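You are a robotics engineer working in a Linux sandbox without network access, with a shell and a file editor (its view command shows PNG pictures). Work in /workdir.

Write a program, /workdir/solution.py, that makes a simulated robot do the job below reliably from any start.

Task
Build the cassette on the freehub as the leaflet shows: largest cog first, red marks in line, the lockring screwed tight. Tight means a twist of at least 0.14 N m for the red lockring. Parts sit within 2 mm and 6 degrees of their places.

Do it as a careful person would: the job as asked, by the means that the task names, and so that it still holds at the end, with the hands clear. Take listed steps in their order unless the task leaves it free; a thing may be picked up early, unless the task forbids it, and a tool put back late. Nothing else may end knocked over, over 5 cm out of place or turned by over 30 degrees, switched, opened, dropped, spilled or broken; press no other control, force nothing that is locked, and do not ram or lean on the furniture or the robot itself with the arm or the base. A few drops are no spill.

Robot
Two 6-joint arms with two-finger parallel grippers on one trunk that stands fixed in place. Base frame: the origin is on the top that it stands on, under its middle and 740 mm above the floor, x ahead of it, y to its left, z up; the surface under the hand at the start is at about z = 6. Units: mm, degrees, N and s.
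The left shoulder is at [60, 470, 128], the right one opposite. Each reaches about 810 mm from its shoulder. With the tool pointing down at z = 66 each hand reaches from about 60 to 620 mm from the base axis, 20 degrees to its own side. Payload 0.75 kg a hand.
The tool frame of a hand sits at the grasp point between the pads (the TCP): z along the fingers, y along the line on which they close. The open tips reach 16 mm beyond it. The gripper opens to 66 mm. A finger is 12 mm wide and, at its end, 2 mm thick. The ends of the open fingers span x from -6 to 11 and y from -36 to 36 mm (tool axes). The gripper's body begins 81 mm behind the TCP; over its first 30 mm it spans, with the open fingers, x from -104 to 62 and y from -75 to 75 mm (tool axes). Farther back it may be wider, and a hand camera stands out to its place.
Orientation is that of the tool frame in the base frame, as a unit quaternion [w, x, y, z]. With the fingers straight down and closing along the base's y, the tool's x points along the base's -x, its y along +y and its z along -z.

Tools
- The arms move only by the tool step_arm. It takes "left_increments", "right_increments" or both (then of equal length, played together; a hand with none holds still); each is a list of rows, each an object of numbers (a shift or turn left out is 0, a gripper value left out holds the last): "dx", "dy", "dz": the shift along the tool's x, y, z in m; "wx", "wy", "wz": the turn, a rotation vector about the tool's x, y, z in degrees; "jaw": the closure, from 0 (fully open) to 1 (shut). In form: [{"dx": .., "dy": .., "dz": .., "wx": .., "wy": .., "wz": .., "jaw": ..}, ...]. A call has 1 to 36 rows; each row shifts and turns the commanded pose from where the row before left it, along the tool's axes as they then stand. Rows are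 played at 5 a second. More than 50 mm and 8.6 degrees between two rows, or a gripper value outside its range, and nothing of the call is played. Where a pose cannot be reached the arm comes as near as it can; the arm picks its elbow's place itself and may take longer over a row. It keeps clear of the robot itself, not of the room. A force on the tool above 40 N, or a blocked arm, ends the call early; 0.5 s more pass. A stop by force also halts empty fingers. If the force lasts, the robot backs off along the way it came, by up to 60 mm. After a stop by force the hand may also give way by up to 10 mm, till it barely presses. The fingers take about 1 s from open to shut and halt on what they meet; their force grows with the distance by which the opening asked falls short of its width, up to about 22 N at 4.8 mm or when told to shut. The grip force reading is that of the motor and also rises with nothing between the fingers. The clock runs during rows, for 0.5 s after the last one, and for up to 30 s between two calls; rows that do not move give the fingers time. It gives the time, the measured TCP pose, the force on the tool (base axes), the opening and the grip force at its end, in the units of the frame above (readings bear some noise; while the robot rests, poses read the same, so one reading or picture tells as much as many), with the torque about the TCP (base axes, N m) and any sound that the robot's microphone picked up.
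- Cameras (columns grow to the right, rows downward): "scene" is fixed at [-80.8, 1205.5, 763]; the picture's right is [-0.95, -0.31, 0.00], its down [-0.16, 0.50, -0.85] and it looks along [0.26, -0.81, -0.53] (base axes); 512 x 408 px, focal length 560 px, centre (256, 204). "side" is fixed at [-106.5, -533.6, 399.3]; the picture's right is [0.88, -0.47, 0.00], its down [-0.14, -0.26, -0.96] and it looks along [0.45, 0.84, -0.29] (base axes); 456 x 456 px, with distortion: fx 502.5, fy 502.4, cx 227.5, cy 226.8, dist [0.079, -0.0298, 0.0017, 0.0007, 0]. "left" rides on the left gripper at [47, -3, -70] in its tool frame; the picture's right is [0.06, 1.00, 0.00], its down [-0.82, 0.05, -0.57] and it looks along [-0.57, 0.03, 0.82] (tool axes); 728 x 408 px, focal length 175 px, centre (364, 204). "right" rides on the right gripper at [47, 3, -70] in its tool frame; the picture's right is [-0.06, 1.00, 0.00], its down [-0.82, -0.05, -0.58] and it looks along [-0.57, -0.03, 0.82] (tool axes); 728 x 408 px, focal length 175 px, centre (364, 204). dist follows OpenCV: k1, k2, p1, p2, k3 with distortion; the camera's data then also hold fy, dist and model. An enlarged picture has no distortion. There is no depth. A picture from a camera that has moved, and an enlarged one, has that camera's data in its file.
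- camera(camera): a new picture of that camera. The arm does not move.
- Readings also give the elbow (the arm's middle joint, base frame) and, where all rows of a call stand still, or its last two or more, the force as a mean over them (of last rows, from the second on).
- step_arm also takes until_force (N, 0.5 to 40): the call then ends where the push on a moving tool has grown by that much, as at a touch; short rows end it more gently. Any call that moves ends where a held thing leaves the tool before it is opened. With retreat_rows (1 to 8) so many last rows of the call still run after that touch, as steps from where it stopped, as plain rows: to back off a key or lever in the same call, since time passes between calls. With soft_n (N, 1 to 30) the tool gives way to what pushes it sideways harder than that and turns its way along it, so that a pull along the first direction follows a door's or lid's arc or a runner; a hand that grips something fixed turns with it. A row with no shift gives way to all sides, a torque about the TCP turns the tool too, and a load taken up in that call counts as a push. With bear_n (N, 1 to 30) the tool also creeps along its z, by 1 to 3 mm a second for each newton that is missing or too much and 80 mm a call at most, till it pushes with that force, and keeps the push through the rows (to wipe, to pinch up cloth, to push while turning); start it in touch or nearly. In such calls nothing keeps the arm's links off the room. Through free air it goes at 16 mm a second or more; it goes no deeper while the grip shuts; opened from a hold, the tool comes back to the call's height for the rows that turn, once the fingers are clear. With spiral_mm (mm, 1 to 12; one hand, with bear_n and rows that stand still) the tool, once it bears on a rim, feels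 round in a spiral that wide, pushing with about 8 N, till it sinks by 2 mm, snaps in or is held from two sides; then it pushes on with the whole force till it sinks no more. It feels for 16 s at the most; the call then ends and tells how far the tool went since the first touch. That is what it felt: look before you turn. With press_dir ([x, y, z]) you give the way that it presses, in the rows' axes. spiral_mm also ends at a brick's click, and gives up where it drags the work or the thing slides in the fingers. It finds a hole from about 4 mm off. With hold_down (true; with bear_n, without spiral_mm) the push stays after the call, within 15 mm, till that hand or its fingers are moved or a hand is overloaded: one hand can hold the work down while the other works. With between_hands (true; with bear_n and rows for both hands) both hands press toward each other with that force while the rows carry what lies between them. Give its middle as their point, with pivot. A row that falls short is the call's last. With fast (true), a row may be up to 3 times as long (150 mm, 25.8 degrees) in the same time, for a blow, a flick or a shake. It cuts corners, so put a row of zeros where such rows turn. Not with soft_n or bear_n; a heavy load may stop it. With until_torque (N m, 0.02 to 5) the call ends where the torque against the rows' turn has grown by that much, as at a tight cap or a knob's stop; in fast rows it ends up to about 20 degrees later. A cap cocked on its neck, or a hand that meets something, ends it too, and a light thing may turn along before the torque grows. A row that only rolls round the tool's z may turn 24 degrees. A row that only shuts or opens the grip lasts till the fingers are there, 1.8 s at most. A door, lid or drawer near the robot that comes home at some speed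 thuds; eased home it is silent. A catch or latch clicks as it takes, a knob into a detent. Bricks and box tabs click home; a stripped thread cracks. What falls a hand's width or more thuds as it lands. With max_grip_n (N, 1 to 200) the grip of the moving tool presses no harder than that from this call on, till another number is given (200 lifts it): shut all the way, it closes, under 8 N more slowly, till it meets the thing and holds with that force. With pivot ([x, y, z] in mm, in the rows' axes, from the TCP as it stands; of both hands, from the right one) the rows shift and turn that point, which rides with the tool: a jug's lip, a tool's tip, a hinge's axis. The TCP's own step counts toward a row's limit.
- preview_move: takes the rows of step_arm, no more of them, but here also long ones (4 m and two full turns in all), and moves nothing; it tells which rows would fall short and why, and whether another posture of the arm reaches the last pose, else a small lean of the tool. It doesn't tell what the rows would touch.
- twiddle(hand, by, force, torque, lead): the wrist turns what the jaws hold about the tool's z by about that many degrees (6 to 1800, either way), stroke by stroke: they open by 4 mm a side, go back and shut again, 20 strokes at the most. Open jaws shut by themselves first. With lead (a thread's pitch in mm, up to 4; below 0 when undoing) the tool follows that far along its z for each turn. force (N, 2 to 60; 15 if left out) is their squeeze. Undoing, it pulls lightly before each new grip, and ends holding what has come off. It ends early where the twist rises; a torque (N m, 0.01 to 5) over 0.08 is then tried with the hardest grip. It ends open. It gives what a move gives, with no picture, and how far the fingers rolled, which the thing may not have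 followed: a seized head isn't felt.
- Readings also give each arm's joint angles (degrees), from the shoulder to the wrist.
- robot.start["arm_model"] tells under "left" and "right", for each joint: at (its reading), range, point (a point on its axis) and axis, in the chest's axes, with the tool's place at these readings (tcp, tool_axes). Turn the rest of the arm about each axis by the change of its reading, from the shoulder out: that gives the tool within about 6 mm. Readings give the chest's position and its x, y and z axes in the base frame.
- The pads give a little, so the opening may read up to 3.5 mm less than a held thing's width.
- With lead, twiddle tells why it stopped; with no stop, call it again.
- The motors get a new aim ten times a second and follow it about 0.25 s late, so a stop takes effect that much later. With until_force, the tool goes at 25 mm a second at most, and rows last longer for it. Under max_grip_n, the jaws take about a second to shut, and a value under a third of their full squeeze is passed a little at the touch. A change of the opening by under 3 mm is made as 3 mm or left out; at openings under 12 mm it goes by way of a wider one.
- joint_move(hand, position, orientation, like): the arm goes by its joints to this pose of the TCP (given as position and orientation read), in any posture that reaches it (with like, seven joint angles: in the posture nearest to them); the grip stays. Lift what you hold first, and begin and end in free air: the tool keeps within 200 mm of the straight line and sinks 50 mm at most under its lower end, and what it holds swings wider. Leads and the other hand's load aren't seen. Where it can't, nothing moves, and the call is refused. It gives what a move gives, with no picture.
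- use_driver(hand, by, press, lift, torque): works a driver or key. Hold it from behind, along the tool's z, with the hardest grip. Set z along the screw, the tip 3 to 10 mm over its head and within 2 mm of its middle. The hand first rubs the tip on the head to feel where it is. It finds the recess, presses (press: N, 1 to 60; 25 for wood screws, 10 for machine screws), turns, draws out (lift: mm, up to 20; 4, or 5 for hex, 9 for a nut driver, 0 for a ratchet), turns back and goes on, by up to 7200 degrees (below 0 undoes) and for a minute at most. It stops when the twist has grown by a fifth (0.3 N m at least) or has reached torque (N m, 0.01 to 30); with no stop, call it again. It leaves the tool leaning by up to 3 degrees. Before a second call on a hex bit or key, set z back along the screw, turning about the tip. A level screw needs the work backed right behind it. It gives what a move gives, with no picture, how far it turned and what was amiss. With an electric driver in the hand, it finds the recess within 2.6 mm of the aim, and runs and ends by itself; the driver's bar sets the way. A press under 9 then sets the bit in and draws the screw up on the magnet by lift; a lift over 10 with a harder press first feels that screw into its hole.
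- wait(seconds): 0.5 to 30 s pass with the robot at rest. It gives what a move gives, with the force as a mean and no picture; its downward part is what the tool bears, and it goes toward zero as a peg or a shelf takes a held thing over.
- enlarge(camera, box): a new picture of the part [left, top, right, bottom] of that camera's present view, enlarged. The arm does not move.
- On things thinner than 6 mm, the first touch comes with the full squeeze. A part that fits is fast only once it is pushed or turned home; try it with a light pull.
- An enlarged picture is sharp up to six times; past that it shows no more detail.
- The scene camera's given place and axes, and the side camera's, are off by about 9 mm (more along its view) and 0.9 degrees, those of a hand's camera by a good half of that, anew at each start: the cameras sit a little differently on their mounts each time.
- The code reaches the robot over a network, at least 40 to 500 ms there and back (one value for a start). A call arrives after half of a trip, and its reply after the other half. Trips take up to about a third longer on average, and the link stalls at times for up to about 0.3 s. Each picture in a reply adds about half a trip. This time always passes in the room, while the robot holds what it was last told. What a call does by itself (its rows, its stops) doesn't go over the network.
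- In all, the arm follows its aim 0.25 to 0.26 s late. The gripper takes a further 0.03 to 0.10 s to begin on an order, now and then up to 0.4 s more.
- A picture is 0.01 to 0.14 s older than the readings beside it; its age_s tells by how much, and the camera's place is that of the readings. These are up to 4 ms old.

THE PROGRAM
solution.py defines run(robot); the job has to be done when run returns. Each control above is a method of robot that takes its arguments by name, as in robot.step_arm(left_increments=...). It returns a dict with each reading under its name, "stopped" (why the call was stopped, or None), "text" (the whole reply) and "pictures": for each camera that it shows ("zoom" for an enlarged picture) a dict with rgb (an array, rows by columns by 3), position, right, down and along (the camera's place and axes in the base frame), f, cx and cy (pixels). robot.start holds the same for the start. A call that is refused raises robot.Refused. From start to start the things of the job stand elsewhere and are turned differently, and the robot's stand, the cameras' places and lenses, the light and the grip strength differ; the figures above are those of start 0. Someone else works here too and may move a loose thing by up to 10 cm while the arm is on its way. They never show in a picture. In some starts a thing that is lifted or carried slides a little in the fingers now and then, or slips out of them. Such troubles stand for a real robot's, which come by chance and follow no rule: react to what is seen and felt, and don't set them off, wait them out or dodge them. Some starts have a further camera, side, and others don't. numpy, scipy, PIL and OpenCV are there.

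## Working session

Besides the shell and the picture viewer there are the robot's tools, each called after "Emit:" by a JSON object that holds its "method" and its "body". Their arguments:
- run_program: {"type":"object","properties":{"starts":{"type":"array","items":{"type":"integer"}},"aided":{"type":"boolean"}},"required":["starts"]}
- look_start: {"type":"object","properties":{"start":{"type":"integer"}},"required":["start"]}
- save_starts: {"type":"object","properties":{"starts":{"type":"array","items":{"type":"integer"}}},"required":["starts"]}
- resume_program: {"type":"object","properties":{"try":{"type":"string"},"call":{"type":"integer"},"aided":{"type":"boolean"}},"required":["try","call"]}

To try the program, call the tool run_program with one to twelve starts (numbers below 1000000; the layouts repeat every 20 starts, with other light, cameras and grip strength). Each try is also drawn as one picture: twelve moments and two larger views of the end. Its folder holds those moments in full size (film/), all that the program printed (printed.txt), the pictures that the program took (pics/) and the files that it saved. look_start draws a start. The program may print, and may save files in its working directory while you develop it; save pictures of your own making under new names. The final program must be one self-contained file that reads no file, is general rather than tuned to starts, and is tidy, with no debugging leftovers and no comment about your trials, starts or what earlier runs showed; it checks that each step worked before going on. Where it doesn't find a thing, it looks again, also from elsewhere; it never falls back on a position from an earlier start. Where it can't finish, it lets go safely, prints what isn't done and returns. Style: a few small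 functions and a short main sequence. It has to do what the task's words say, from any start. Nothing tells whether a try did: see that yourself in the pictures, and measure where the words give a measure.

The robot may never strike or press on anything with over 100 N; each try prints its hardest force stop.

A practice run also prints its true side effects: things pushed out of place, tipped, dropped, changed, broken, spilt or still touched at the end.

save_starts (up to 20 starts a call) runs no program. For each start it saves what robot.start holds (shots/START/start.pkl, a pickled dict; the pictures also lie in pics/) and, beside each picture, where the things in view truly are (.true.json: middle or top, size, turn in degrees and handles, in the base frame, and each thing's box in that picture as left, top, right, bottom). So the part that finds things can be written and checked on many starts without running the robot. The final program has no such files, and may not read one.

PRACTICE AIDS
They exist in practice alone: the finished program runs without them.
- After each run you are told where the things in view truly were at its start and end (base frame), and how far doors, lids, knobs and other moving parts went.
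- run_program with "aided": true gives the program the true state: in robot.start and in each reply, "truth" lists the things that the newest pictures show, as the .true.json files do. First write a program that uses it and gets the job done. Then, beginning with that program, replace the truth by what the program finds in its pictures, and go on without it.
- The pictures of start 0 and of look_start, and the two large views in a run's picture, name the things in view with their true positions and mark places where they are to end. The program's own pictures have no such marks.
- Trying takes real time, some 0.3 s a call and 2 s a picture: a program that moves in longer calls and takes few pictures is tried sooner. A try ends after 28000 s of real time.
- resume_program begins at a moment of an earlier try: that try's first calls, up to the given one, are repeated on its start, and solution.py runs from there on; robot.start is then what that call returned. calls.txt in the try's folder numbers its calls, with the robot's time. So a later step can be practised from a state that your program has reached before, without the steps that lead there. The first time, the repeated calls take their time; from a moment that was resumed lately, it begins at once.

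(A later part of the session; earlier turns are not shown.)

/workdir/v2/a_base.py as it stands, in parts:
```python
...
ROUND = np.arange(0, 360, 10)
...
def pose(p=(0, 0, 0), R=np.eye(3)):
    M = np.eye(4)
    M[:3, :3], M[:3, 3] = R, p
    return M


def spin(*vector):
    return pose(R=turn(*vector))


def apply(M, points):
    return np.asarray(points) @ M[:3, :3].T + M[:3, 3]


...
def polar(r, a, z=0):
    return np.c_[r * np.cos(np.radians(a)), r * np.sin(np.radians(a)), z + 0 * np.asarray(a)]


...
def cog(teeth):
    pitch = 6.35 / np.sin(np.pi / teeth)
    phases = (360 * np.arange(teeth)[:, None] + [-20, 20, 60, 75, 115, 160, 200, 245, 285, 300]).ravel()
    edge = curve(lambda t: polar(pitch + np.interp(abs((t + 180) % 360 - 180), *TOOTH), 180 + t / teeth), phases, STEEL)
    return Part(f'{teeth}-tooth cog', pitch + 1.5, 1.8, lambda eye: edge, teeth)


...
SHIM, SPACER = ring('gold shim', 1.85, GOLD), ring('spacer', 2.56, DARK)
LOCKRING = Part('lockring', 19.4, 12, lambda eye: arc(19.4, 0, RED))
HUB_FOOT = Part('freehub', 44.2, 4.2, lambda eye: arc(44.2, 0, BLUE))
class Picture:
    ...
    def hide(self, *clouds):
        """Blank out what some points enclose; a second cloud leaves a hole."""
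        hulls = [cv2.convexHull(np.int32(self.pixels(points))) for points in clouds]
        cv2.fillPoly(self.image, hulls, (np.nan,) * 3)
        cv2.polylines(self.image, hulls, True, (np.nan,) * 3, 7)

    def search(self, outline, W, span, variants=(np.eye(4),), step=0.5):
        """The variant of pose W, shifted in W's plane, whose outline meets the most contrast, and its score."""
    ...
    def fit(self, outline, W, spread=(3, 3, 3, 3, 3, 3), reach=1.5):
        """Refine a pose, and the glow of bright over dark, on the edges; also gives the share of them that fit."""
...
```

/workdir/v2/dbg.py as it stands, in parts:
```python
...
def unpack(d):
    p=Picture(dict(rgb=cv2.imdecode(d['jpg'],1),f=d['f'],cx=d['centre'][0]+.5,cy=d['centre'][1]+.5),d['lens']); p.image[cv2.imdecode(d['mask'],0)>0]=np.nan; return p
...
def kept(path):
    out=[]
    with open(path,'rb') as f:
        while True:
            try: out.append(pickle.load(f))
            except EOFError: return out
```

Emit:
{"method": "run_program", "body": {"starts": [0,1,2,3,4,5,6,7,8,9]}}

```text
start 0: the program ran to its end; ended at 19 s after 27 calls; force stops 0; side effects: none; picture: runs/015_start0/film.png
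truly, at the start (base frame, mm): gold base shim middle [295.0, 30.0, 21.0], turned -90.0 degrees; nineteen-tooth cog middle [245.0, 355.0, 21.0], turned -98.0 degrees; black cog spacer middle [225.0, 100.0, 21.0], turned -90.0 degrees; eighteen-tooth cog middle [455.0, 145.0, 21.0], turned -91.0 degrees; black cog spacer middle [225.0, 30.0, 21.0], turned -90.0 degrees; seventeen-tooth cog middle [350.0, 465.0, 21.0], turned -84.0 degrees; black cog spacer middle [225.0, -40.0, 21.0], turned -90.0 degrees; sixteen-tooth cog middle [455.0, 355.0, 21.0], turned -94.0 degrees; black cog spacer middle [295.0, 100.0, 21.0], turned -90.0 degrees; fifteen-tooth cog middle [455.0, 45.0, 21.0], turned -87.0 degrees; black cog spacer middle [295.0, -40.0, 21.0], turned -90.0 degrees; fourteen-tooth cog middle [455.0, 465.0, 21.0], turned -97.0 degrees; black cog spacer middle [365.0, 100.0, 21.0], turned -90.0 degrees; thirteen-tooth cog middle [245.0, 465.0, 21.0], turned -90.0 degrees; black cog spacer middle [365.0, 30.0, 21.0], turned -90.0 degrees; twelve-tooth cog middle [350.0, 355.0, 21.0], turned -83.0 degrees
truly, at the end (base frame, mm): gold base shim middle [295.0, 30.0, 21.0], turned -90.0 degrees; nineteen-tooth cog middle [245.0, 355.0, 21.0], turned -98.0 degrees; black cog spacer middle [225.0, 100.0, 21.0], turned -90.0 degrees; eighteen-tooth cog middle [455.0, 145.0, 21.0], turned -91.0 degrees; black cog spacer middle [225.0, 30.0, 21.0], turned -90.0 degrees; seventeen-tooth cog middle [350.0, 465.0, 21.0], turned -84.0 degrees; black cog spacer middle [225.0, -40.0, 21.0], turned -90.0 degrees; sixteen-tooth cog middle [455.0, 355.0, 21.0], turned -94.0 degrees; black cog spacer middle [295.0, 100.0, 21.0], turned -90.0 degrees; fifteen-tooth cog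 middle [455.0, 45.0, 21.0], turned -87.0 degrees; black cog spacer middle [295.0, -40.0, 21.0], turned -90.0 degrees; fourteen-tooth cog middle [455.0, 465.0, 21.0], turned -97.0 degrees; black cog spacer middle [365.0, 100.0, 21.0], turned -90.0 degrees; thirteen-tooth cog middle [245.0, 465.0, 21.0], turned -90.0 degrees; black cog spacer middle [365.0, 30.0, 21.0], turned -90.0 degrees; twelve-tooth cog middle [350.0, 355.0, 21.0], turned -83.0 degrees
cal 0.9540229885057471 0.7241379310344828 [ 4.61 -9.27 -7.05  0.02  0.14 -0.22] [ 7.34 -4.61 -4.67 -0.18 -0.24 -0.5 ]

start 1: the program ran to its end; ended at 22 s after 27 calls; force stops 0; side effects: none; picture: runs/015_start1/film.png
truly, at the start (base frame, mm): gold base shim middle [295.0, -20.0, 21.0], turned -90.0 degrees; nineteen-tooth cog middle [245.0, 305.0, 21.0], turned -98.0 degrees; black cog spacer middle [225.0, 50.0, 21.0], turned -90.0 degrees; eighteen-tooth cog middle [455.0, 95.0, 21.0], turned -91.0 degrees; black cog spacer middle [225.0, -20.0, 21.0], turned -90.0 degrees; seventeen-tooth cog middle [350.0, 415.0, 21.0], turned -84.0 degrees; black cog spacer middle [225.0, -90.0, 21.0], turned -90.0 degrees; sixteen-tooth cog middle [455.0, 305.0, 21.0], turned -94.0 degrees; black cog spacer middle [295.0, 50.0, 21.0], turned -90.0 degrees; fifteen-tooth cog middle [455.0, -5.0, 21.0], turned -87.0 degrees; black cog spacer middle [295.0, -90.0, 21.0], turned -90.0 degrees; fourteen-tooth cog middle [455.0, 415.0, 21.0], turned -97.0 degrees; black cog spacer middle [365.0, 50.0, 21.0], turned -90.0 degrees; thirteen-tooth cog middle [245.0, 415.0, 21.0], turned -90.0 degrees; black cog spacer middle [365.0, -20.0, 21.0], turned -90.0 degrees; twelve-tooth cog middle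 [350.0, 305.0, 21.0], turned -83.0 degrees
truly, at the end (base frame, mm): gold base shim middle [295.0, -20.0, 21.0], turned -90.0 degrees; nineteen-tooth cog middle [245.0, 305.0, 21.0], turned -98.0 degrees; black cog spacer middle [225.0, 50.0, 21.0], turned -90.0 degrees; eighteen-tooth cog middle [455.0, 95.0, 21.0], turned -91.0 degrees; black cog spacer middle [225.0, -20.0, 21.0], turned -90.0 degrees; seventeen-tooth cog middle [350.0, 415.0, 21.0], turned -84.0 degrees; black cog spacer middle [225.0, -90.0, 21.0], turned -90.0 degrees; sixteen-tooth cog middle [455.0, 305.0, 21.0], turned -94.0 degrees; black cog spacer middle [295.0, 50.0, 21.0], turned -90.0 degrees; fifteen-tooth cog middle [455.0, -5.0, 21.0], turned -87.0 degrees; black cog spacer middle [295.0, -90.0, 21.0], turned -90.0 degrees; fourteen-tooth cog middle [455.0, 415.0, 21.0], turned -97.0 degrees; black cog spacer middle [365.0, 50.0, 21.0], turned -90.0 degrees; thirteen-tooth cog middle [245.0, 415.0, 21.0], turned -90.0 degrees; black cog spacer middle [365.0, -20.0, 21.0], turned -90.0 degrees; twelve-tooth cog middle [350.0, 305.0, 21.0], turned -83.0 degrees
cal 0.9885057471264368 0.8160919540229885 [-2.75 -4.25 -1.59  0.09  0.48 -0.16] [-2.49 -1.87 13.31 -0.29  0.04  0.5 ]

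start 2: the program ran to its end; ended at 32 s after 27 calls; force stops 0; side effects: none; picture: runs/015_start2/film.png
truly, at the start (base frame, mm): gold base shim middle [295.0, 30.0, 21.0], turned -90.0 degrees; nineteen-tooth cog middle [245.0, 355.0, 21.0], turned -98.0 degrees; black cog spacer middle [225.0, 100.0, 21.0], turned -90.0 degrees; eighteen-tooth cog middle [455.0, 145.0, 21.0], turned -91.0 degrees; black cog spacer middle [225.0, 30.0, 21.0], turned -90.0 degrees; seventeen-tooth cog middle [350.0, 465.0, 21.0], turned -84.0 degrees; black cog spacer middle [225.0, -40.0, 21.0], turned -90.0 degrees; sixteen-tooth cog middle [455.0, 355.0, 21.0], turned -94.0 degrees; black cog spacer middle [295.0, 100.0, 21.0], turned -90.0 degrees; fifteen-tooth cog middle [455.0, 45.0, 21.0], turned -87.0 degrees; black cog spacer middle [295.0, -40.0, 21.0], turned -90.0 degrees; fourteen-tooth cog middle [455.0, 465.0, 21.0], turned -97.0 degrees; black cog spacer middle [365.0, 100.0, 21.0], turned -90.0 degrees; thirteen-tooth cog middle [245.0, 465.0, 21.0], turned -90.0 degrees; black cog spacer middle [365.0, 30.0, 21.0], turned -90.0 degrees; twelve-tooth cog middle [350.0, 355.0, 21.0], turned -83.0 degrees
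truly, at the end (base frame, mm): gold base shim middle [295.0, 30.0, 21.0], turned -90.0 degrees; nineteen-tooth cog middle [245.0, 355.0, 21.0], turned -98.0 degrees; black cog spacer middle [225.0, 100.0, 21.0], turned -90.0 degrees; eighteen-tooth cog middle [455.0, 145.0, 21.0], turned -91.0 degrees; black cog spacer middle [225.0, 30.0, 21.0], turned -90.0 degrees; seventeen-tooth cog middle [350.0, 465.0, 21.0], turned -84.0 degrees; black cog spacer middle [225.0, -40.0, 21.0], turned -90.0 degrees; sixteen-tooth cog middle [455.0, 355.0, 21.0], turned -94.0 degrees; black cog spacer middle [295.0, 100.0, 21.0], turned -90.0 degrees; fifteen-tooth cog middle [455.0, 45.0, 21.0], turned -87.0 degrees; black cog spacer middle [295.0, -40.0, 21.0], turned -90.0 degrees; fourteen-tooth cog middle [455.0, 465.0, 21.0], turned -97.0 degrees; black cog spacer middle [365.0, 100.0, 21.0], turned -90.0 degrees; thirteen-tooth cog middle [245.0, 465.0, 21.0], turned -90.0 degrees; black cog spacer middle [365.0, 30.0, 21.0], turned -90.0 degrees; twelve-tooth cog middle [350.0, 355.0, 21.0], turned -83.0 degrees
cal 0.9770114942528736 0.7586206896551724 [-4.64 -1.96 -5.42 -0.07  0.29 -0.17] [ 3.26  3.1  -2.75 -0.28 -0.15 -0.45]

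start 3: the program ran to its end; ended at 31 s after 27 calls; force stops 0; side effects: none; picture: runs/015_start3/film.png
truly, at the start (base frame, mm): gold base shim middle [295.0, -20.0, 21.0], turned -90.0 degrees; nineteen-tooth cog middle [245.0, 305.0, 21.0], turned -98.0 degrees; black cog spacer middle [225.0, 50.0, 21.0], turned -90.0 degrees; eighteen-tooth cog middle [455.0, 95.0, 21.0], turned -91.0 degrees; black cog spacer middle [225.0, -20.0, 21.0], turned -90.0 degrees; seventeen-tooth cog middle [350.0, 415.0, 21.0], turned -84.0 degrees; black cog spacer middle [225.0, -90.0, 21.0], turned -90.0 degrees; sixteen-tooth cog middle [455.0, 305.0, 21.0], turned -94.0 degrees; black cog spacer middle [295.0, 50.0, 21.0], turned -90.0 degrees; fifteen-tooth cog middle [455.0, -5.0, 21.0], turned -87.0 degrees; black cog spacer middle [295.0, -90.0, 21.0], turned -90.0 degrees; fourteen-tooth cog middle [455.0, 415.0, 21.0], turned -97.0 degrees; black cog spacer middle [365.0, 50.0, 21.0], turned -90.0 degrees; thirteen-tooth cog middle [245.0, 415.0, 21.0], turned -90.0 degrees; black cog spacer middle [365.0, -20.0, 21.0], turned -90.0 degrees; twelve-tooth cog middle [350.0, 305.0, 21.0], turned -83.0 degrees
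truly, at the end (base frame, mm): gold base shim middle [295.0, -20.0, 21.0], turned -90.0 degrees; nineteen-tooth cog middle [245.0, 305.0, 21.0], turned -98.0 degrees; black cog spacer middle [225.0, 50.0, 21.0], turned -90.0 degrees; eighteen-tooth cog middle [455.0, 95.0, 21.0], turned -91.0 degrees; black cog spacer middle [225.0, -20.0, 21.0], turned -90.0 degrees; seventeen-tooth cog middle [350.0, 415.0, 21.0], turned -84.0 degrees; black cog spacer middle [225.0, -90.0, 21.0], turned -90.0 degrees; sixteen-tooth cog middle [455.0, 305.0, 21.0], turned -94.0 degrees; black cog spacer middle [295.0, 50.0, 21.0], turned -90.0 degrees; fifteen-tooth cog middle [455.0, -5.0, 21.0], turned -87.0 degrees; black cog spacer middle [295.0, -90.0, 21.0], turned -90.0 degrees; fourteen-tooth cog middle [455.0, 415.0, 21.0], turned -97.0 degrees; black cog spacer middle [365.0, 50.0, 21.0], turned -90.0 degrees; thirteen-tooth cog middle [245.0, 415.0, 21.0], turned -90.0 degrees; black cog spacer middle [365.0, -20.0, 21.0], turned -90.0 degrees; twelve-tooth cog middle [350.0, 305.0, 21.0], turned -83.0 degrees
cal 0.9195402298850575 0.9080459770114943 [-1.1   2.69 -1.87  0.12  0.09 -0.12] [-2.13  0.69 -3.3  -0.01 -0.29 -0.19]

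start 4: the program ran to its end; ended at 18 s after 27 calls; force stops 0; side effects: none; picture: runs/015_start4/film.png
truly, at the start (base frame, mm): gold base shim middle [295.0, 30.0, 21.0], turned -90.0 degrees; nineteen-tooth cog middle [245.0, 355.0, 21.0], turned -98.0 degrees; black cog spacer middle [225.0, 100.0, 21.0], turned -90.0 degrees; eighteen-tooth cog middle [455.0, 145.0, 21.0], turned -91.0 degrees; black cog spacer middle [225.0, 30.0, 21.0], turned -90.0 degrees; seventeen-tooth cog middle [350.0, 465.0, 21.0], turned -84.0 degrees; black cog spacer middle [225.0, -40.0, 21.0], turned -90.0 degrees; sixteen-tooth cog middle [455.0, 355.0, 21.0], turned -94.0 degrees; black cog spacer middle [295.0, 100.0, 21.0], turned -90.0 degrees; fifteen-tooth cog middle [455.0, 45.0, 21.0], turned -87.0 degrees; black cog spacer middle [295.0, -40.0, 21.0], turned -90.0 degrees; fourteen-tooth cog middle [455.0, 465.0, 21.0], turned -97.0 degrees; black cog spacer middle [365.0, 100.0, 21.0], turned -90.0 degrees; thirteen-tooth cog middle [245.0, 465.0, 21.0], turned -90.0 degrees; black cog spacer middle [365.0, 30.0, 21.0], turned -90.0 degrees; twelve-tooth cog middle [350.0, 355.0, 21.0], turned -83.0 degrees
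truly, at the end (base frame, mm): gold base shim middle [295.0, 30.0, 21.0], turned -90.0 degrees; nineteen-tooth cog middle [245.0, 355.0, 21.0], turned -98.0 degrees; black cog spacer middle [225.0, 100.0, 21.0], turned -90.0 degrees; eighteen-tooth cog middle [455.0, 145.0, 21.0], turned -91.0 degrees; black cog spacer middle [225.0, 30.0, 21.0], turned -90.0 degrees; seventeen-tooth cog middle [350.0, 465.0, 21.0], turned -84.0 degrees; black cog spacer middle [225.0, -40.0, 21.0], turned -90.0 degrees; sixteen-tooth cog middle [455.0, 355.0, 21.0], turned -94.0 degrees; black cog spacer middle [295.0, 100.0, 21.0], turned -90.0 degrees; fifteen-tooth cog middle [455.0, 45.0, 21.0], turned -87.0 degrees; black cog spacer middle [295.0, -40.0, 21.0], turned -90.0 degrees; fourteen-tooth cog middle [455.0, 465.0, 21.0], turned -97.0 degrees; black cog spacer middle [365.0, 100.0, 21.0], turned -90.0 degrees; thirteen-tooth cog middle [245.0, 465.0, 21.0], turned -90.0 degrees; black cog spacer middle [365.0, 30.0, 21.0], turned -90.0 degrees; twelve-tooth cog middle [350.0, 355.0, 21.0], turned -83.0 degrees
cal 0.9655172413793104 0.7586206896551724 [-4.68  3.61 -6.66 -0.03  0.08 -0.54] [-2.39 -3.66  6.88  0.09 -0.33  0.04]

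start 5: the program ran to its end; ended at 23 s after 27 calls; force stops 0; side effects: none; picture: runs/015_start5/film.png
truly, at the start (base frame, mm): gold base shim middle [295.0, 30.0, 21.0], turned -90.0 degrees; nineteen-tooth cog middle [245.0, 355.0, 21.0], turned -98.0 degrees; black cog spacer middle [225.0, 100.0, 21.0], turned -90.0 degrees; eighteen-tooth cog middle [455.0, 145.0, 21.0], turned -91.0 degrees; black cog spacer middle [225.0, 30.0, 21.0], turned -90.0 degrees; seventeen-tooth cog middle [350.0, 465.0, 21.0], turned -84.0 degrees; black cog spacer middle [225.0, -40.0, 21.0], turned -90.0 degrees; sixteen-tooth cog middle [455.0, 355.0, 21.0], turned -94.0 degrees; black cog spacer middle [295.0, 100.0, 21.0], turned -90.0 degrees; fifteen-tooth cog middle [455.0, 45.0, 21.0], turned -87.0 degrees; black cog spacer middle [295.0, -40.0, 21.0], turned -90.0 degrees; fourteen-tooth cog middle [455.0, 465.0, 21.0], turned -97.0 degrees; black cog spacer middle [365.0, 100.0, 21.0], turned -90.0 degrees; thirteen-tooth cog middle [245.0, 465.0, 21.0], turned -90.0 degrees; black cog spacer middle [365.0, 30.0, 21.0], turned -90.0 degrees; twelve-tooth cog middle [350.0, 355.0, 21.0], turned -83.0 degrees
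truly, at the end (base frame, mm): gold base shim middle [295.0, 30.0, 21.0], turned -90.0 degrees; nineteen-tooth cog middle [245.0, 355.0, 21.0], turned -98.0 degrees; black cog spacer middle [225.0, 100.0, 21.0], turned -90.0 degrees; eighteen-tooth cog middle [455.0, 145.0, 21.0], turned -91.0 degrees; black cog spacer middle [225.0, 30.0, 21.0], turned -90.0 degrees; seventeen-tooth cog middle [350.0, 465.0, 21.0], turned -84.0 degrees; black cog spacer middle [225.0, -40.0, 21.0], turned -90.0 degrees; sixteen-tooth cog middle [455.0, 355.0, 21.0], turned -94.0 degrees; black cog spacer middle [295.0, 100.0, 21.0], turned -90.0 degrees; fifteen-tooth cog middle [455.0, 45.0, 21.0], turned -87.0 degrees; black cog spacer middle [295.0, -40.0, 21.0], turned -90.0 degrees; fourteen-tooth cog middle [455.0, 465.0, 21.0], turned -97.0 degrees; black cog spacer middle [365.0, 100.0, 21.0], turned -90.0 degrees; thirteen-tooth cog middle [245.0, 465.0, 21.0], turned -90.0 degrees; black cog spacer middle [365.0, 30.0, 21.0], turned -90.0 degrees; twelve-tooth cog middle [350.0, 355.0, 21.0], turned -83.0 degrees
cal 0.9425287356321839 0.7586206896551724 [ 4.41 -2.39 -3.63 -0.27  0.2  -0.4 ] [-4.62 -8.18  9.27 -0.24 -0.33  0.07]

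start 6: the program ran to its end; ended at 23 s after 27 calls; force stops 0; side effects: none; picture: runs/015_start6/film.png
truly, at the start (base frame, mm): gold base shim middle [295.0, 30.0, 21.0], turned -90.0 degrees; nineteen-tooth cog middle [245.0, 355.0, 21.0], turned -98.0 degrees; black cog spacer middle [225.0, 100.0, 21.0], turned -90.0 degrees; eighteen-tooth cog middle [455.0, 145.0, 21.0], turned -91.0 degrees; black cog spacer middle [225.0, 30.0, 21.0], turned -90.0 degrees; seventeen-tooth cog middle [350.0, 465.0, 21.0], turned -84.0 degrees; black cog spacer middle [225.0, -40.0, 21.0], turned -90.0 degrees; sixteen-tooth cog middle [455.0, 355.0, 21.0], turned -94.0 degrees; black cog spacer middle [295.0, 100.0, 21.0], turned -90.0 degrees; fifteen-tooth cog middle [455.0, 45.0, 21.0], turned -87.0 degrees; black cog spacer middle [295.0, -40.0, 21.0], turned -90.0 degrees; fourteen-tooth cog middle [455.0, 465.0, 21.0], turned -97.0 degrees; black cog spacer middle [365.0, 100.0, 21.0], turned -90.0 degrees; thirteen-tooth cog middle [245.0, 465.0, 21.0], turned -90.0 degrees; black cog spacer middle [365.0, 30.0, 21.0], turned -90.0 degrees; twelve-tooth cog middle [350.0, 355.0, 21.0], turned -83.0 degrees
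truly, at the end (base frame, mm): gold base shim middle [295.0, 30.0, 21.0], turned -90.0 degrees; nineteen-tooth cog middle [245.0, 355.0, 21.0], turned -98.0 degrees; black cog spacer middle [225.0, 100.0, 21.0], turned -90.0 degrees; eighteen-tooth cog middle [455.0, 145.0, 21.0], turned -91.0 degrees; black cog spacer middle [225.0, 30.0, 21.0], turned -90.0 degrees; seventeen-tooth cog middle [350.0, 465.0, 21.0], turned -84.0 degrees; black cog spacer middle [225.0, -40.0, 21.0], turned -90.0 degrees; sixteen-tooth cog middle [455.0, 355.0, 21.0], turned -94.0 degrees; black cog spacer middle [295.0, 100.0, 21.0], turned -90.0 degrees; fifteen-tooth cog middle [455.0, 45.0, 21.0], turned -87.0 degrees; black cog spacer middle [295.0, -40.0, 21.0], turned -90.0 degrees; fourteen-tooth cog middle [455.0, 465.0, 21.0], turned -97.0 degrees; black cog spacer middle [365.0, 100.0, 21.0], turned -90.0 degrees; thirteen-tooth cog middle [245.0, 465.0, 21.0], turned -90.0 degrees; black cog spacer middle [365.0, 30.0, 21.0], turned -90.0 degrees; twelve-tooth cog middle [350.0, 355.0, 21.0], turned -83.0 degrees
cal 0.9770114942528736 0.9195402298850575 [ 1.65  2.35 -0.03  0.18  0.37 -0.01] [ 2.52 -8.08 -8.22 -0.01 -0.01 -0.11]

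start 7: the program ran to its end; ended at 16 s after 27 calls; force stops 0; side effects: none; picture: runs/015_start7/film.png
truly, at the start (base frame, mm): gold base shim middle [295.0, 30.0, 21.0], turned -90.0 degrees; nineteen-tooth cog middle [245.0, 355.0, 21.0], turned -98.0 degrees; black cog spacer middle [225.0, 100.0, 21.0], turned -90.0 degrees; eighteen-tooth cog middle [455.0, 145.0, 21.0], turned -91.0 degrees; black cog spacer middle [225.0, 30.0, 21.0], turned -90.0 degrees; seventeen-tooth cog middle [350.0, 465.0, 21.0], turned -84.0 degrees; black cog spacer middle [225.0, -40.0, 21.0], turned -90.0 degrees; sixteen-tooth cog middle [455.0, 355.0, 21.0], turned -94.0 degrees; black cog spacer middle [295.0, 100.0, 21.0], turned -90.0 degrees; fifteen-tooth cog middle [455.0, 45.0, 21.0], turned -87.0 degrees; black cog spacer middle [295.0, -40.0, 21.0], turned -90.0 degrees; fourteen-tooth cog middle [455.0, 465.0, 21.0], turned -97.0 degrees; black cog spacer middle [365.0, 100.0, 21.0], turned -90.0 degrees; thirteen-tooth cog middle [245.0, 465.0, 21.0], turned -90.0 degrees; black cog spacer middle [365.0, 30.0, 21.0], turned -90.0 degrees; twelve-tooth cog middle [350.0, 355.0, 21.0], turned -83.0 degrees
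truly, at the end (base frame, mm): gold base shim middle [295.0, 30.0, 21.0], turned -90.0 degrees; nineteen-tooth cog middle [245.0, 355.0, 21.0], turned -98.0 degrees; black cog spacer middle [225.0, 100.0, 21.0], turned -90.0 degrees; eighteen-tooth cog middle [455.0, 145.0, 21.0], turned -91.0 degrees; black cog spacer middle [225.0, 30.0, 21.0], turned -90.0 degrees; seventeen-tooth cog middle [350.0, 465.0, 21.0], turned -84.0 degrees; black cog spacer middle [225.0, -40.0, 21.0], turned -90.0 degrees; sixteen-tooth cog middle [455.0, 355.0, 21.0], turned -94.0 degrees; black cog spacer middle [295.0, 100.0, 21.0], turned -90.0 degrees; fifteen-tooth cog middle [455.0, 45.0, 21.0], turned -87.0 degrees; black cog spacer middle [295.0, -40.0, 21.0], turned -90.0 degrees; fourteen-tooth cog middle [455.0, 465.0, 21.0], turned -97.0 degrees; black cog spacer middle [365.0, 100.0, 21.0], turned -90.0 degrees; thirteen-tooth cog middle [245.0, 465.0, 21.0], turned -90.0 degrees; black cog spacer middle [365.0, 30.0, 21.0], turned -90.0 degrees; twelve-tooth cog middle [350.0, 355.0, 21.0], turned -83.0 degrees
cal 0.9885057471264368 0.7471264367816092 [-1.04 -1.79 -3.06 -0.22  0.01  0.23] [-6.58 -0.58 -7.88  0.26  0.07 -0.1 ]

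start 8: the program ran to its end; ended at 21 s after 27 calls; force stops 0; side effects: none; picture: runs/015_start8/film.png
truly, at the start (base frame, mm): gold base shim middle [245.0, 30.0, 21.0], turned -90.0 degrees; nineteen-tooth cog middle [195.0, 355.0, 21.0], turned -98.0 degrees; black cog spacer middle [175.0, 100.0, 21.0], turned -90.0 degrees; eighteen-tooth cog middle [405.0, 145.0, 21.0], turned -91.0 degrees; black cog spacer middle [175.0, 30.0, 21.0], turned -90.0 degrees; seventeen-tooth cog middle [300.0, 465.0, 21.0], turned -84.0 degrees; black cog spacer middle [175.0, -40.0, 21.0], turned -90.0 degrees; sixteen-tooth cog middle [405.0, 355.0, 21.0], turned -94.0 degrees; black cog spacer middle [245.0, 100.0, 21.0], turned -90.0 degrees; fifteen-tooth cog middle [405.0, 45.0, 21.0], turned -87.0 degrees; black cog spacer middle [245.0, -40.0, 21.0], turned -90.0 degrees; fourteen-tooth cog middle [405.0, 465.0, 21.0], turned -97.0 degrees; black cog spacer middle [315.0, 100.0, 21.0], turned -90.0 degrees; thirteen-tooth cog middle [195.0, 465.0, 21.0], turned -90.0 degrees; black cog spacer middle [315.0, 30.0, 21.0], turned -90.0 degrees; twelve-tooth cog middle [300.0, 355.0, 21.0], turned -83.0 degrees
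truly, at the end (base frame, mm): gold base shim middle [245.0, 30.0, 21.0], turned -90.0 degrees; nineteen-tooth cog middle [195.0, 355.0, 21.0], turned -98.0 degrees; black cog spacer middle [175.0, 100.0, 21.0], turned -90.0 degrees; eighteen-tooth cog middle [405.0, 145.0, 21.0], turned -91.0 degrees; black cog spacer middle [175.0, 30.0, 21.0], turned -90.0 degrees; seventeen-tooth cog middle [300.0, 465.0, 21.0], turned -84.0 degrees; black cog spacer middle [175.0, -40.0, 21.0], turned -90.0 degrees; sixteen-tooth cog middle [405.0, 355.0, 21.0], turned -94.0 degrees; black cog spacer middle [245.0, 100.0, 21.0], turned -90.0 degrees; fifteen-tooth cog middle [405.0, 45.0, 21.0], turned -87.0 degrees; black cog spacer middle [245.0, -40.0, 21.0], turned -90.0 degrees; fourteen-tooth cog middle [405.0, 465.0, 21.0], turned -97.0 degrees; black cog spacer middle [315.0, 100.0, 21.0], turned -90.0 degrees; thirteen-tooth cog middle [195.0, 465.0, 21.0], turned -90.0 degrees; black cog spacer middle [315.0, 30.0, 21.0], turned -90.0 degrees; twelve-tooth cog middle [300.0, 355.0, 21.0], turned -83.0 degrees
cal 0.9770114942528736 0.8850574712643678 [-2.82 -0.21 -0.7  -0.03 -0.09 -0.09] [-0.1   3.69  1.86  0.36 -0.04  0.07]

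start 9: the program ran to its end; ended at 17 s after 27 calls; force stops 0; side effects: none; picture: runs/015_start9/film.png
truly, at the start (base frame, mm): gold base shim middle [295.0, 30.0, 21.0], turned -90.0 degrees; nineteen-tooth cog middle [245.0, 355.0, 21.0], turned -98.0 degrees; black cog spacer middle [225.0, 100.0, 21.0], turned -90.0 degrees; eighteen-tooth cog middle [455.0, 145.0, 21.0], turned -91.0 degrees; black cog spacer middle [225.0, 30.0, 21.0], turned -90.0 degrees; seventeen-tooth cog middle [350.0, 465.0, 21.0], turned -84.0 degrees; black cog spacer middle [225.0, -40.0, 21.0], turned -90.0 degrees; sixteen-tooth cog middle [455.0, 355.0, 21.0], turned -94.0 degrees; black cog spacer middle [295.0, 100.0, 21.0], turned -90.0 degrees; fifteen-tooth cog middle [455.0, 45.0, 21.0], turned -87.0 degrees; black cog spacer middle [295.0, -40.0, 21.0], turned -90.0 degrees; fourteen-tooth cog middle [455.0, 465.0, 21.0], turned -97.0 degrees; black cog spacer middle [365.0, 100.0, 21.0], turned -90.0 degrees; thirteen-tooth cog middle [245.0, 465.0, 21.0], turned -90.0 degrees; black cog spacer middle [365.0, 30.0, 21.0], turned -90.0 degrees; twelve-tooth cog middle [350.0, 355.0, 21.0], turned -83.0 degrees
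truly, at the end (base frame, mm): gold base shim middle [295.0, 30.0, 21.0], turned -90.0 degrees; nineteen-tooth cog middle [245.0, 355.0, 21.0], turned -98.0 degrees; black cog spacer middle [225.0, 100.0, 21.0], turned -90.0 degrees; eighteen-tooth cog middle [455.0, 145.0, 21.0], turned -91.0 degrees; black cog spacer middle [225.0, 30.0, 21.0], turned -90.0 degrees; seventeen-tooth cog middle [350.0, 465.0, 21.0], turned -84.0 degrees; black cog spacer middle [225.0, -40.0, 21.0], turned -90.0 degrees; sixteen-tooth cog middle [455.0, 355.0, 21.0], turned -94.0 degrees; black cog spacer middle [295.0, 100.0, 21.0], turned -90.0 degrees; fifteen-tooth cog middle [455.0, 45.0, 21.0], turned -87.0 degrees; black cog spacer middle [295.0, -40.0, 21.0], turned -90.0 degrees; fourteen-tooth cog middle [455.0, 465.0, 21.0], turned -97.0 degrees; black cog spacer middle [365.0, 100.0, 21.0], turned -90.0 degrees; thirteen-tooth cog middle [245.0, 465.0, 21.0], turned -90.0 degrees; black cog spacer middle [365.0, 30.0, 21.0], turned -90.0 degrees; twelve-tooth cog middle [350.0, 355.0, 21.0], turned -83.0 degrees
cal 0.9310344827586207 0.9310344827586207 [ -3.23  -4.09 -16.09   0.37   0.39   0.15] [ 3.95 -1.77 -1.16 -0.1  -0.16 -0.19]
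```

```bash
cd /workdir/v2 && cat > t1.py <<'E'
import sys
exec(open('/workdir/v2/a_base.py').read()); exec(open('/workdir/v2/dbg.py').read())
TR={19:(245,355),18:(455,145),17:(350,465),16:(455,355),15:(455,45),14:(455,465),13:(245,465),12:(350,355),11:(455,250)}
for k in map(int,sys.argv[1:]):
    sh=np.array({1:(0,-50),3:(0,-50),8:(-50,0),13:(-50,0)}.get(k%20,(0,0)))
    K=kept(f'/workdir/runs/015_start{k}/kept.pkl'); pics=[unpack(d['pic']) for d in K]
    print('start',k); t=time.time()
    def scan(part,z,variants=(np.eye(4),),n=2):
        return [p.search(part.outline,pose([350,200,z]),330,variants,1) for p in pics[:n]]
    def show(name,r,true): print('  ',name,' | '.join(f'{(W[:2,3]-true).round(0)} {s:.2f}' for W,s in r))
    show('hub',scan(HUB_FOOT,4.2),sh+[310,215])
    show('shim',scan(SHIM,22),sh+[295,30])
    show('spacer',scan(SPACER,22),sh)
    show('lock',scan(LOCKRING,12,n=3),np.zeros(2))
    for N in (19,17,14,11):
        c=cog(N); show(N,scan(c,22,[spin(0,0,a*360/N/6) for a in range(-3,3)]),sh+TR[N])
    print(time.time()-t)
E
python t1.py 0 1 2 4
```

```text
start 0
   hub [-12.  13.] 0.52 | [-14.   9.] 0.62
   shim [-5. 17.] 0.59 | [-8.  9.] 0.24
   spacer [219. 113.] 0.45 | [357.  43.] 0.48
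   lock [553.  53.] 0.33 | [435. -56.] 0.74 | [442. -66.] 0.86
   19 [-16.  10.] 0.60 | [-19.  12.] 0.54
   17 [-22.  16.] 0.48 | [-22.  13.] 0.62
   14 [-232.   13.] 0.41 | [-23.  13.] 0.45
   11 [-20.  17.] 0.33 | [-120.  117.] 0.34
6.047333717346191
start 1
   hub [-25.   2.] 0.44 | [-20.   1.] 0.69
   shim [-25.  -1.] 0.47 | [-23.   1.] 0.52
   spacer [337. -39.] 0.43 | [343. 102.] 0.45
   lock [291. 180.] 0.22 | [535.  16.] 0.27 | [520. -88.] 0.35
   19 [-22.   1.] 0.60 | [-16.   6.] 0.55
   17 [-131. -107.] 0.32 | [-15.  -7.] 0.50
   14 [-234.   -2.] 0.39 | [-224.    0.] 0.39
   11 [-37.   0.] 0.34 | [-23.  -5.] 0.49
6.000863313674927
start 2
   hub [-18. -10.] 0.50 | [-11.  -7.] 0.59
   shim [-21.  -8.] 0.69 | [-17.  -5.] 0.12
   spacer [276.  93.] 0.47 | [349.  23.] 0.48
   lock [543.  53.] 0.32 | [549.  55.] 0.27 | [518. -53.] 0.56
   19 [-13. -11.] 0.61 | [-4. -6.] 0.57
   17 [  80. -334.] 0.40 | [ -4. -21.] 0.49
   14 [-223.  -15.] 0.35 | [-10. -28.] 0.35
   11 [-25. -15.] 0.34 | [-109.   93.] 0.42
6.224898815155029
start 4
   hub [-11.  -6.] 0.52 | [-5. -3.] 0.58
   shim [-17.  -3.] 0.63 | [-13.  -1.] 0.29
   spacer [277. -49.] 0.46 | [352.  29.] 0.47
   lock [553.  54.] 0.33 | [558.  76.] 0.26 | [545.  90.] 0.28
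   19 [-6. -6.] 0.57 | [1. 1.] 0.60
   17 [  88. -327.] 0.35 | [  4. -10.] 0.57
   14 [-215.   -7.] 0.34 | [-206.   -5.] 0.33
   11 [-15. -12.] 0.33 | [-103.  100.] 0.37
6.455111026763916
```

```bash
cd /workdir/v2 && cat > t1.py <<'E'
import sys,copy
exec(open('/workdir/v2/a_base.py').read()); exec(open('/workdir/v2/dbg.py').read())
TR={19:(245,355),18:(455,145),17:(350,465),16:(455,355),15:(455,45),14:(455,465),13:(245,465),12:(350,355),11:(455,250)}
def sightings(pic,part,z,n=4):
    pic=copy.deepcopy(pic); out=[]
    var=[spin(0,0,a*72/part.teeth) for a in range(-2,3)] if part.teeth else [np.eye(4)]
    for _ in range(n):
        W,s=pic.search(part.outline,pose([350,200,z]),330,var,1)
        W,q=pic.fit(part.outline,W,(4,4,8,3,3,4),3); out.append((q,s,W))
        pic.hide(apply(W,polar(part.radius+4,ROUND)))
    return out
for k in map(int,sys.argv[1:]):
    sh=np.array({1:(0,-50),3:(0,-50),8:(-50,0),13:(-50,0)}.get(k%20,(0,0)))
    K=kept(f'/workdir/runs/015_start{k}/kept.pkl'); pics=[unpack(d['pic']) for d in K]
    print('start',k); t=time.time(); line=''
    for part,z,true in [(HUB_FOOT,4.2,[(310,215)]),(SHIM,22,[(295,30)]),(SPACER,22.5,[(x,y) for x in (225,295,365) for y in (100,30,-40) if (x,y)!=(295,30)])]+[(cog(N),22,[TR[N]]) for N in TR]:
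        line+=part.name[:4]+':'
        for p in pics[:2]:
            r=sightings(p,part,z); ok=[min(norm(W[:2,3]-sh-t) for t in true)<38 for q,s,W in r]
            line+=' %2d/%2d'%(100*max([q for (q,s,W),o in zip(r,ok) if o],default=0),100*max([q for (q,s,W),o in zip(r,ok) if not o],default=0))
        line+=' | '
    print(line,round(time.time()-t))
E
(python t1.py 0 1 2 3 4 > /tmp/a.txt & python t1.py 5 6 7 8 9 > /tmp/b.txt; wait); cat /tmp/a.txt /tmp/b.txt
```

```text
start 0
free: 85/13 88/31 | gold: 77/ 9 68/12 | spac: 60/ 0 50/ 0 | 19-t: 93/50 100/46 | 18-t: 84/48 95/48 | 17-t: 74/42 98/45 | 16-t:  0/46 58/48 | 15-t: 74/37 96/50 | 14-t:  0/55 77/39 | 13-t: 99/60 100/47 | 12-t: 92/43 99/54 | 11-t: 69/54 92/41 |  49
start 1
free: 85/13 100/13 | gold: 60/20 75/38 | spac: 63/ 0 58/ 0 | 19-t: 100/71 100/46 | 18-t: 73/56 98/46 | 17-t: 71/43 100/41 | 16-t: 58/46  0/55 | 15-t:  0/30 98/44 | 14-t:  0/42 72/48 | 13-t: 83/37 100/41 | 12-t: 86/40 69/37 | 11-t: 70/36 96/37 |  50
start 2
free: 83/18 86/11 | gold: 83/29 52/30 | spac: 62/ 0 63/ 0 | 19-t: 100/51 100/41 | 18-t: 83/71 100/43 | 17-t: 65/49 98/44 | 16-t: 67/47  0/56 | 15-t:  0/48 95/26 | 14-t:  0/42 78/59 | 13-t: 98/34 99/45 | 12-t:  0/41 98/30 | 11-t: 66/32 96/39 |  50
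start 3
free: 80/27 100/18 | gold: 63/13 18/26 | spac: 68/ 0 53/ 0 | 19-t: 99/60 48/50 | 18-t: 82/41 98/39 | 17-t:  0/53 100/46 | 16-t: 80/42  0/31 | 15-t:  0/43  0/32 | 14-t:  0/37 82/27 | 13-t: 51/48 100/63 | 12-t: 98/40 100/53 | 11-t: 77/50 99/45 |  51
start 4
free: 85/15 86/11 | gold: 68/33 75/10 | spac: 45/ 0 54/ 0 | 19-t: 100/51 100/48 | 18-t: 81/46 97/45 | 17-t:  0/49 98/44 | 16-t: 77/34  0/58 | 15-t:  0/49 94/32 | 14-t:  0/44  0/53 | 13-t: 99/34 100/43 | 12-t:  0/45 100/40 | 11-t: 75/33 95/40 |  48
start 5
free: 85/33 95/11 | gold: 75/29 37/34 | spac: 61/ 0 52/ 0 | 19-t: 98/48 100/52 | 18-t: 85/60 100/38 | 17-t:  0/69 22/46 | 16-t:  0/64  0/49 | 15-t: 73/32 94/28 | 14-t:  0/45 54/50 | 13-t: 99/36 70/32 | 12-t:  0/45 99/22 | 11-t: 65/36  0/31 |  49
start 6
free: 85/13 88/19 | gold: 79/15 77/12 | spac: 50/ 0 50/ 0 | 19-t: 95/50 100/42 | 18-t: 86/70 98/46 | 17-t: 72/35 99/41 | 16-t:  0/42  0/45 | 15-t: 63/30 98/27 | 14-t:  0/42 60/40 | 13-t: 98/36 100/46 | 12-t:  0/37 98/35 | 11-t: 71/34  0/32 |  50
start 7
free: 85/18 93/16 | gold: 82/13 42/20 | spac: 54/ 0 56/ 0 | 19-t: 100/58 100/50 | 18-t: 79/81 100/45 | 17-t: 84/62 99/46 | 16-t: 78/66  0/49 | 15-t:  0/48 97/44 | 14-t:  0/43 80/44 | 13-t: 100/35 100/49 | 12-t:  0/44 100/32 | 11-t: 61/38  0/44 |  50
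start 8
free: 98/28 91/11 | gold: 88/22  0/21 | spac: 52/ 0 61/ 0 | 19-t: 65/51 100/46 | 18-t: 92/35 99/51 | 17-t: 81/50 81/42 | 16-t: 72/32  0/46 | 15-t:  0/54 100/24 | 14-t:  0/35 58/42 | 13-t: 97/34 46/28 | 12-t:  0/36 99/27 | 11-t: 88/25 98/35 |  50
start 9
free: 85/12 88/11 | gold: 82/18 100/22 | spac: 62/ 0 65/ 0 | 19-t: 100/53 100/49 | 18-t: 82/52 98/29 | 17-t:  0/58 20/48 | 16-t: 76/34  0/56 | 15-t:  0/51 96/49 | 14-t:  0/39  0/67 | 13-t: 99/55 100/35 | 12-t: 100/42 34/30 | 11-t: 84/53 96/31 |  48
```

```bash
cd /workdir && cut -c1-170 runs/011_start0/printed.txt | head -80
```

```text
cal 0.9425287356321839
hub [309.15 220.42   0.29  -0.01   0.    -0.08] 0.9326923076923077
19 tilted 0.994413407821229
down [-0.26 -1.16 -0.07  0.32  0.15  0.31]
pressed t 21.6 p [251.4 370.6  38.4] lag [ 2.62 -0.49  2.58 -0.34 -0.57  0.06] F [1.4, 0.8, 1.6] gap 47.4 0.2 []
0 [ 0.18  0.07  0.16  0.41 -0.03  0.53] 0.99 47.4 0.2 [251.33 371.35  38.14]
1 [ 0.11 -0.49  0.68  2.64  0.19  4.41] 1.0 47.1 0.2 [247.6  371.24  39.11]
2 [-0.06 -0.68  1.33  4.67  0.34  5.45] 0.99 47.1 0.5 [246.46 371.24  41.18]
3 [-0.01 -1.42  1.69  7.68  0.9   5.7 ] 0.98 47.1 0.1 [245.88 371.05  44.19]
[-0.29 -3.34  2.3  13.91  3.82  4.94] 0.31 47.1 0.0 [246.39 370.63  46.95]
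free [-3.51 -0.18  2.43 13.22  5.42  5.68] 0.31
down [-0.02  0.27  0.19 -0.11 -0.03 -0.18]
shut t 47.0 p [247.4 378.5  41.6] lag [-0.75 -1.03  1.19 -0.09 -0.11  0.25] F [-0.7, -0.3, 0.3] gap 21.9 21.8 []
held [  3.57 -28.31   1.5   14.48   6.12   5.85] 0.12
STOP stopped in row 4 (left hand): the held thing left the tool; the commanded pose is now the measured one
up t 48.9 p [245.  379.5  50.3] lag [0. 0. 0. 0. 0. 0.] F [0.8, -0.4, 1.0] gap 0.0 17.1 ['stopped in row 4 (left hand): the held thing left the tool; the commanded pose i
lifted [  5.57 -25.9    0.8   13.53  10.22   6.13] 0.2
17 tilted 0.9464285714285714
down [ 0.88 -0.62  0.51  0.11 -0.03 -0.27]
pressed t 72.8 p [354.5 477.3  40.2] lag [-2.08 -0.7  -4.25 -0.43  0.87 -0.11] F [2.7, 1.7, -4.9] gap 47.6 0.8 []
0 [-0.02 -0.67  0.52  1.44  0.03 -0.58] 0.93 47.6 0.8 [354.46 477.56  40.08]
1 [-0.49 -1.2   1.45  4.82 -0.06  0.63] 0.96 47.6 0.3 [353.31 476.84  42.95]
2 [-0.41 -2.18  1.3   8.01  0.25  1.35] 0.95 47.1 0.0 [352.73 476.23  45.45]
3 [-0.12 -2.92  1.29  9.31  0.59  1.94] 0.95 47.1 0.1 [352.64 476.38  48.74]
[-0.42 -3.29  1.22 11.32 -0.71  1.64] 0.97 47.1 0.0 [352.59 476.17  50.91]
free [-2.81 -0.97 -0.95 12.19 -0.8   2.23] 0.99
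down [-0.23  0.72 -0.57  0.25 -0.03 -0.01]
shut t 98.6 p [349.2 487.1  41.9] lag [ 1.47  0.73  2.56 -0.16 -0.43  0.24] F [2.3, 0.7, 4.5] gap 0.0 16.0 []
held [  0.94 -31.32  -2.45  13.97   2.16   2.95] 0.2
up t 101.0 p [344.2 485.   58.5] lag [-3.53 -1.37 -5.84 -0.38  1.05  0.11] F [1.1, -0.1, -8.5] gap 0.0 16.4 []
lifted [  0.04 -32.04  -2.31  14.91   3.03   2.73] 0.07
16 tilted 0.9936708860759493
down [-0.02  0.8  -0.27  0.41 -0.18  0.14]
pressed t 118.1 p [455.2 346.   36.5] lag [ 0.31 -2.74  1.26 -0.24 -0.09  0.01] F [0.6, -0.5, 2.7] gap 47.1 0.6 []
0 [-0.23  1.14 -0.05 -0.38 -0.11 -0.19] 0.98 47.1 0.6 [455.05 345.73  36.36]
1 [-0.17  1.54  0.67 -1.77 -0.07 -3.08] 0.98 47.4 0.2 [453.   346.41  37.3 ]
2 [-0.05  1.3   0.85 -2.46 -0.25 -3.99] 0.96 47.4 0.4 [452.6  346.18  37.8 ]
3 [-0.24  1.6   1.47 -4.01 -0.17 -4.29] 0.96 47.4 0.4 [452.28 346.42  39.3 ]
[-0.11  1.66  1.46 -5.03 -0.88 -5.15] 0.99 47.4 0.6 [451.94 346.51  39.88]
free [ 0.44  0.08  1.37 -5.97  0.09 -5.48] 0.98
down [ 0.13 -0.56 -0.28 -0.01 -0.18 -0.05]
shut t 147.3 p [454.  334.3  39.8] lag [-1.33  1.99  0.63  0.33  0.47  0.23] F [-10.4, 4.3, 1.9] gap 17.0 21.7 []
held [ 0.23 21.14  0.43 -5.86 -1.17 -4.12] 0.13
up t 149.9 p [451.3 332.5  52.6] lag [ -4.03   0.19 -11.57   0.79   1.73  -0.12] F [1.1, 0.0, -7.2] gap 17.0 22.6 []
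lifted [-0.14 24.17  1.37 -5.17 -4.41  1.2 ] 0.96
carried [-0.22 24.14  1.31 -5.03 -4.27  1.42] 0.92
over [-0.44 -0.2  76.96 -0.02 -0.17 -0.01] 0.99
dropped [-0.22 -0.34 39.52  0.38 -0.1   0.39] 0.85
18 tilted 1.0
down [-1.49  2.   -3.67  0.32  0.28  0.41]
pressed t 206.3 p [458.  132.6  42.3] lag [-1.03 -2.95 -7.28  0.61  0.74 -0.39] F [5.7, -6.0, -1.3] gap 47.6 0.5 []
0 [-0.24  1.03  0.68 -1.02 -0.06 -1.3 ] 0.99 47.6 0.5 [457.74 132.2   42.44]
1 [-0.04  1.38  0.96 -3.02 -0.02 -3.21] 0.99 47.6 1.5 [456.26 132.61  43.66]
2 [ 0.3   3.16  1.29 -8.31  1.04 -1.3 ] 1.0 47.1 0.1 [458.02 133.92  48.03]
3 [ 0.15  3.48  0.83 -8.93 -0.54 -1.55] 1.0 47.1 0.0 [457.91 134.15  48.03]
[ -0.02   4.06   1.26 -11.57  -0.69  -2.04] 1.0 47.1 0.2 [457.17 134.75  50.93]
free [ -0.19   3.81   0.63 -11.79  -0.06  -2.09] 1.0
down [-0.5  -0.26 -0.13 -0.14  0.17  0.  ]
shut t 236.1 p [457.6 127.3  41.5] lag [ 0.41 -0.59 -8.37  0.71  0.52 -0.04] F [11.1, -8.5, 0.3] gap 20.9 22.1 []
held [ -0.34  25.85   0.34 -10.07  -0.38  -0.3 ] 1.0
up t 238.5 p [455.5 129.7  57.1] lag [ -1.69   1.81 -17.77   1.5    1.45  -0.05] F [0.9, -1.4, -7.1] gap 20.7 22.0 []
lifted [ -0.41  25.86   0.21 -10.29  -0.37  -0.18] 1.0
carried [ -0.5   25.85   0.13 -10.32  -0.36  -0.04] 0.93
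over [ 0.13 -0.26 76.93 -0.01 -0.01 -0.17] 0.94
dropped [ 0.04  0.19 40.86  0.42 -0.47  0.06] 0.84
```

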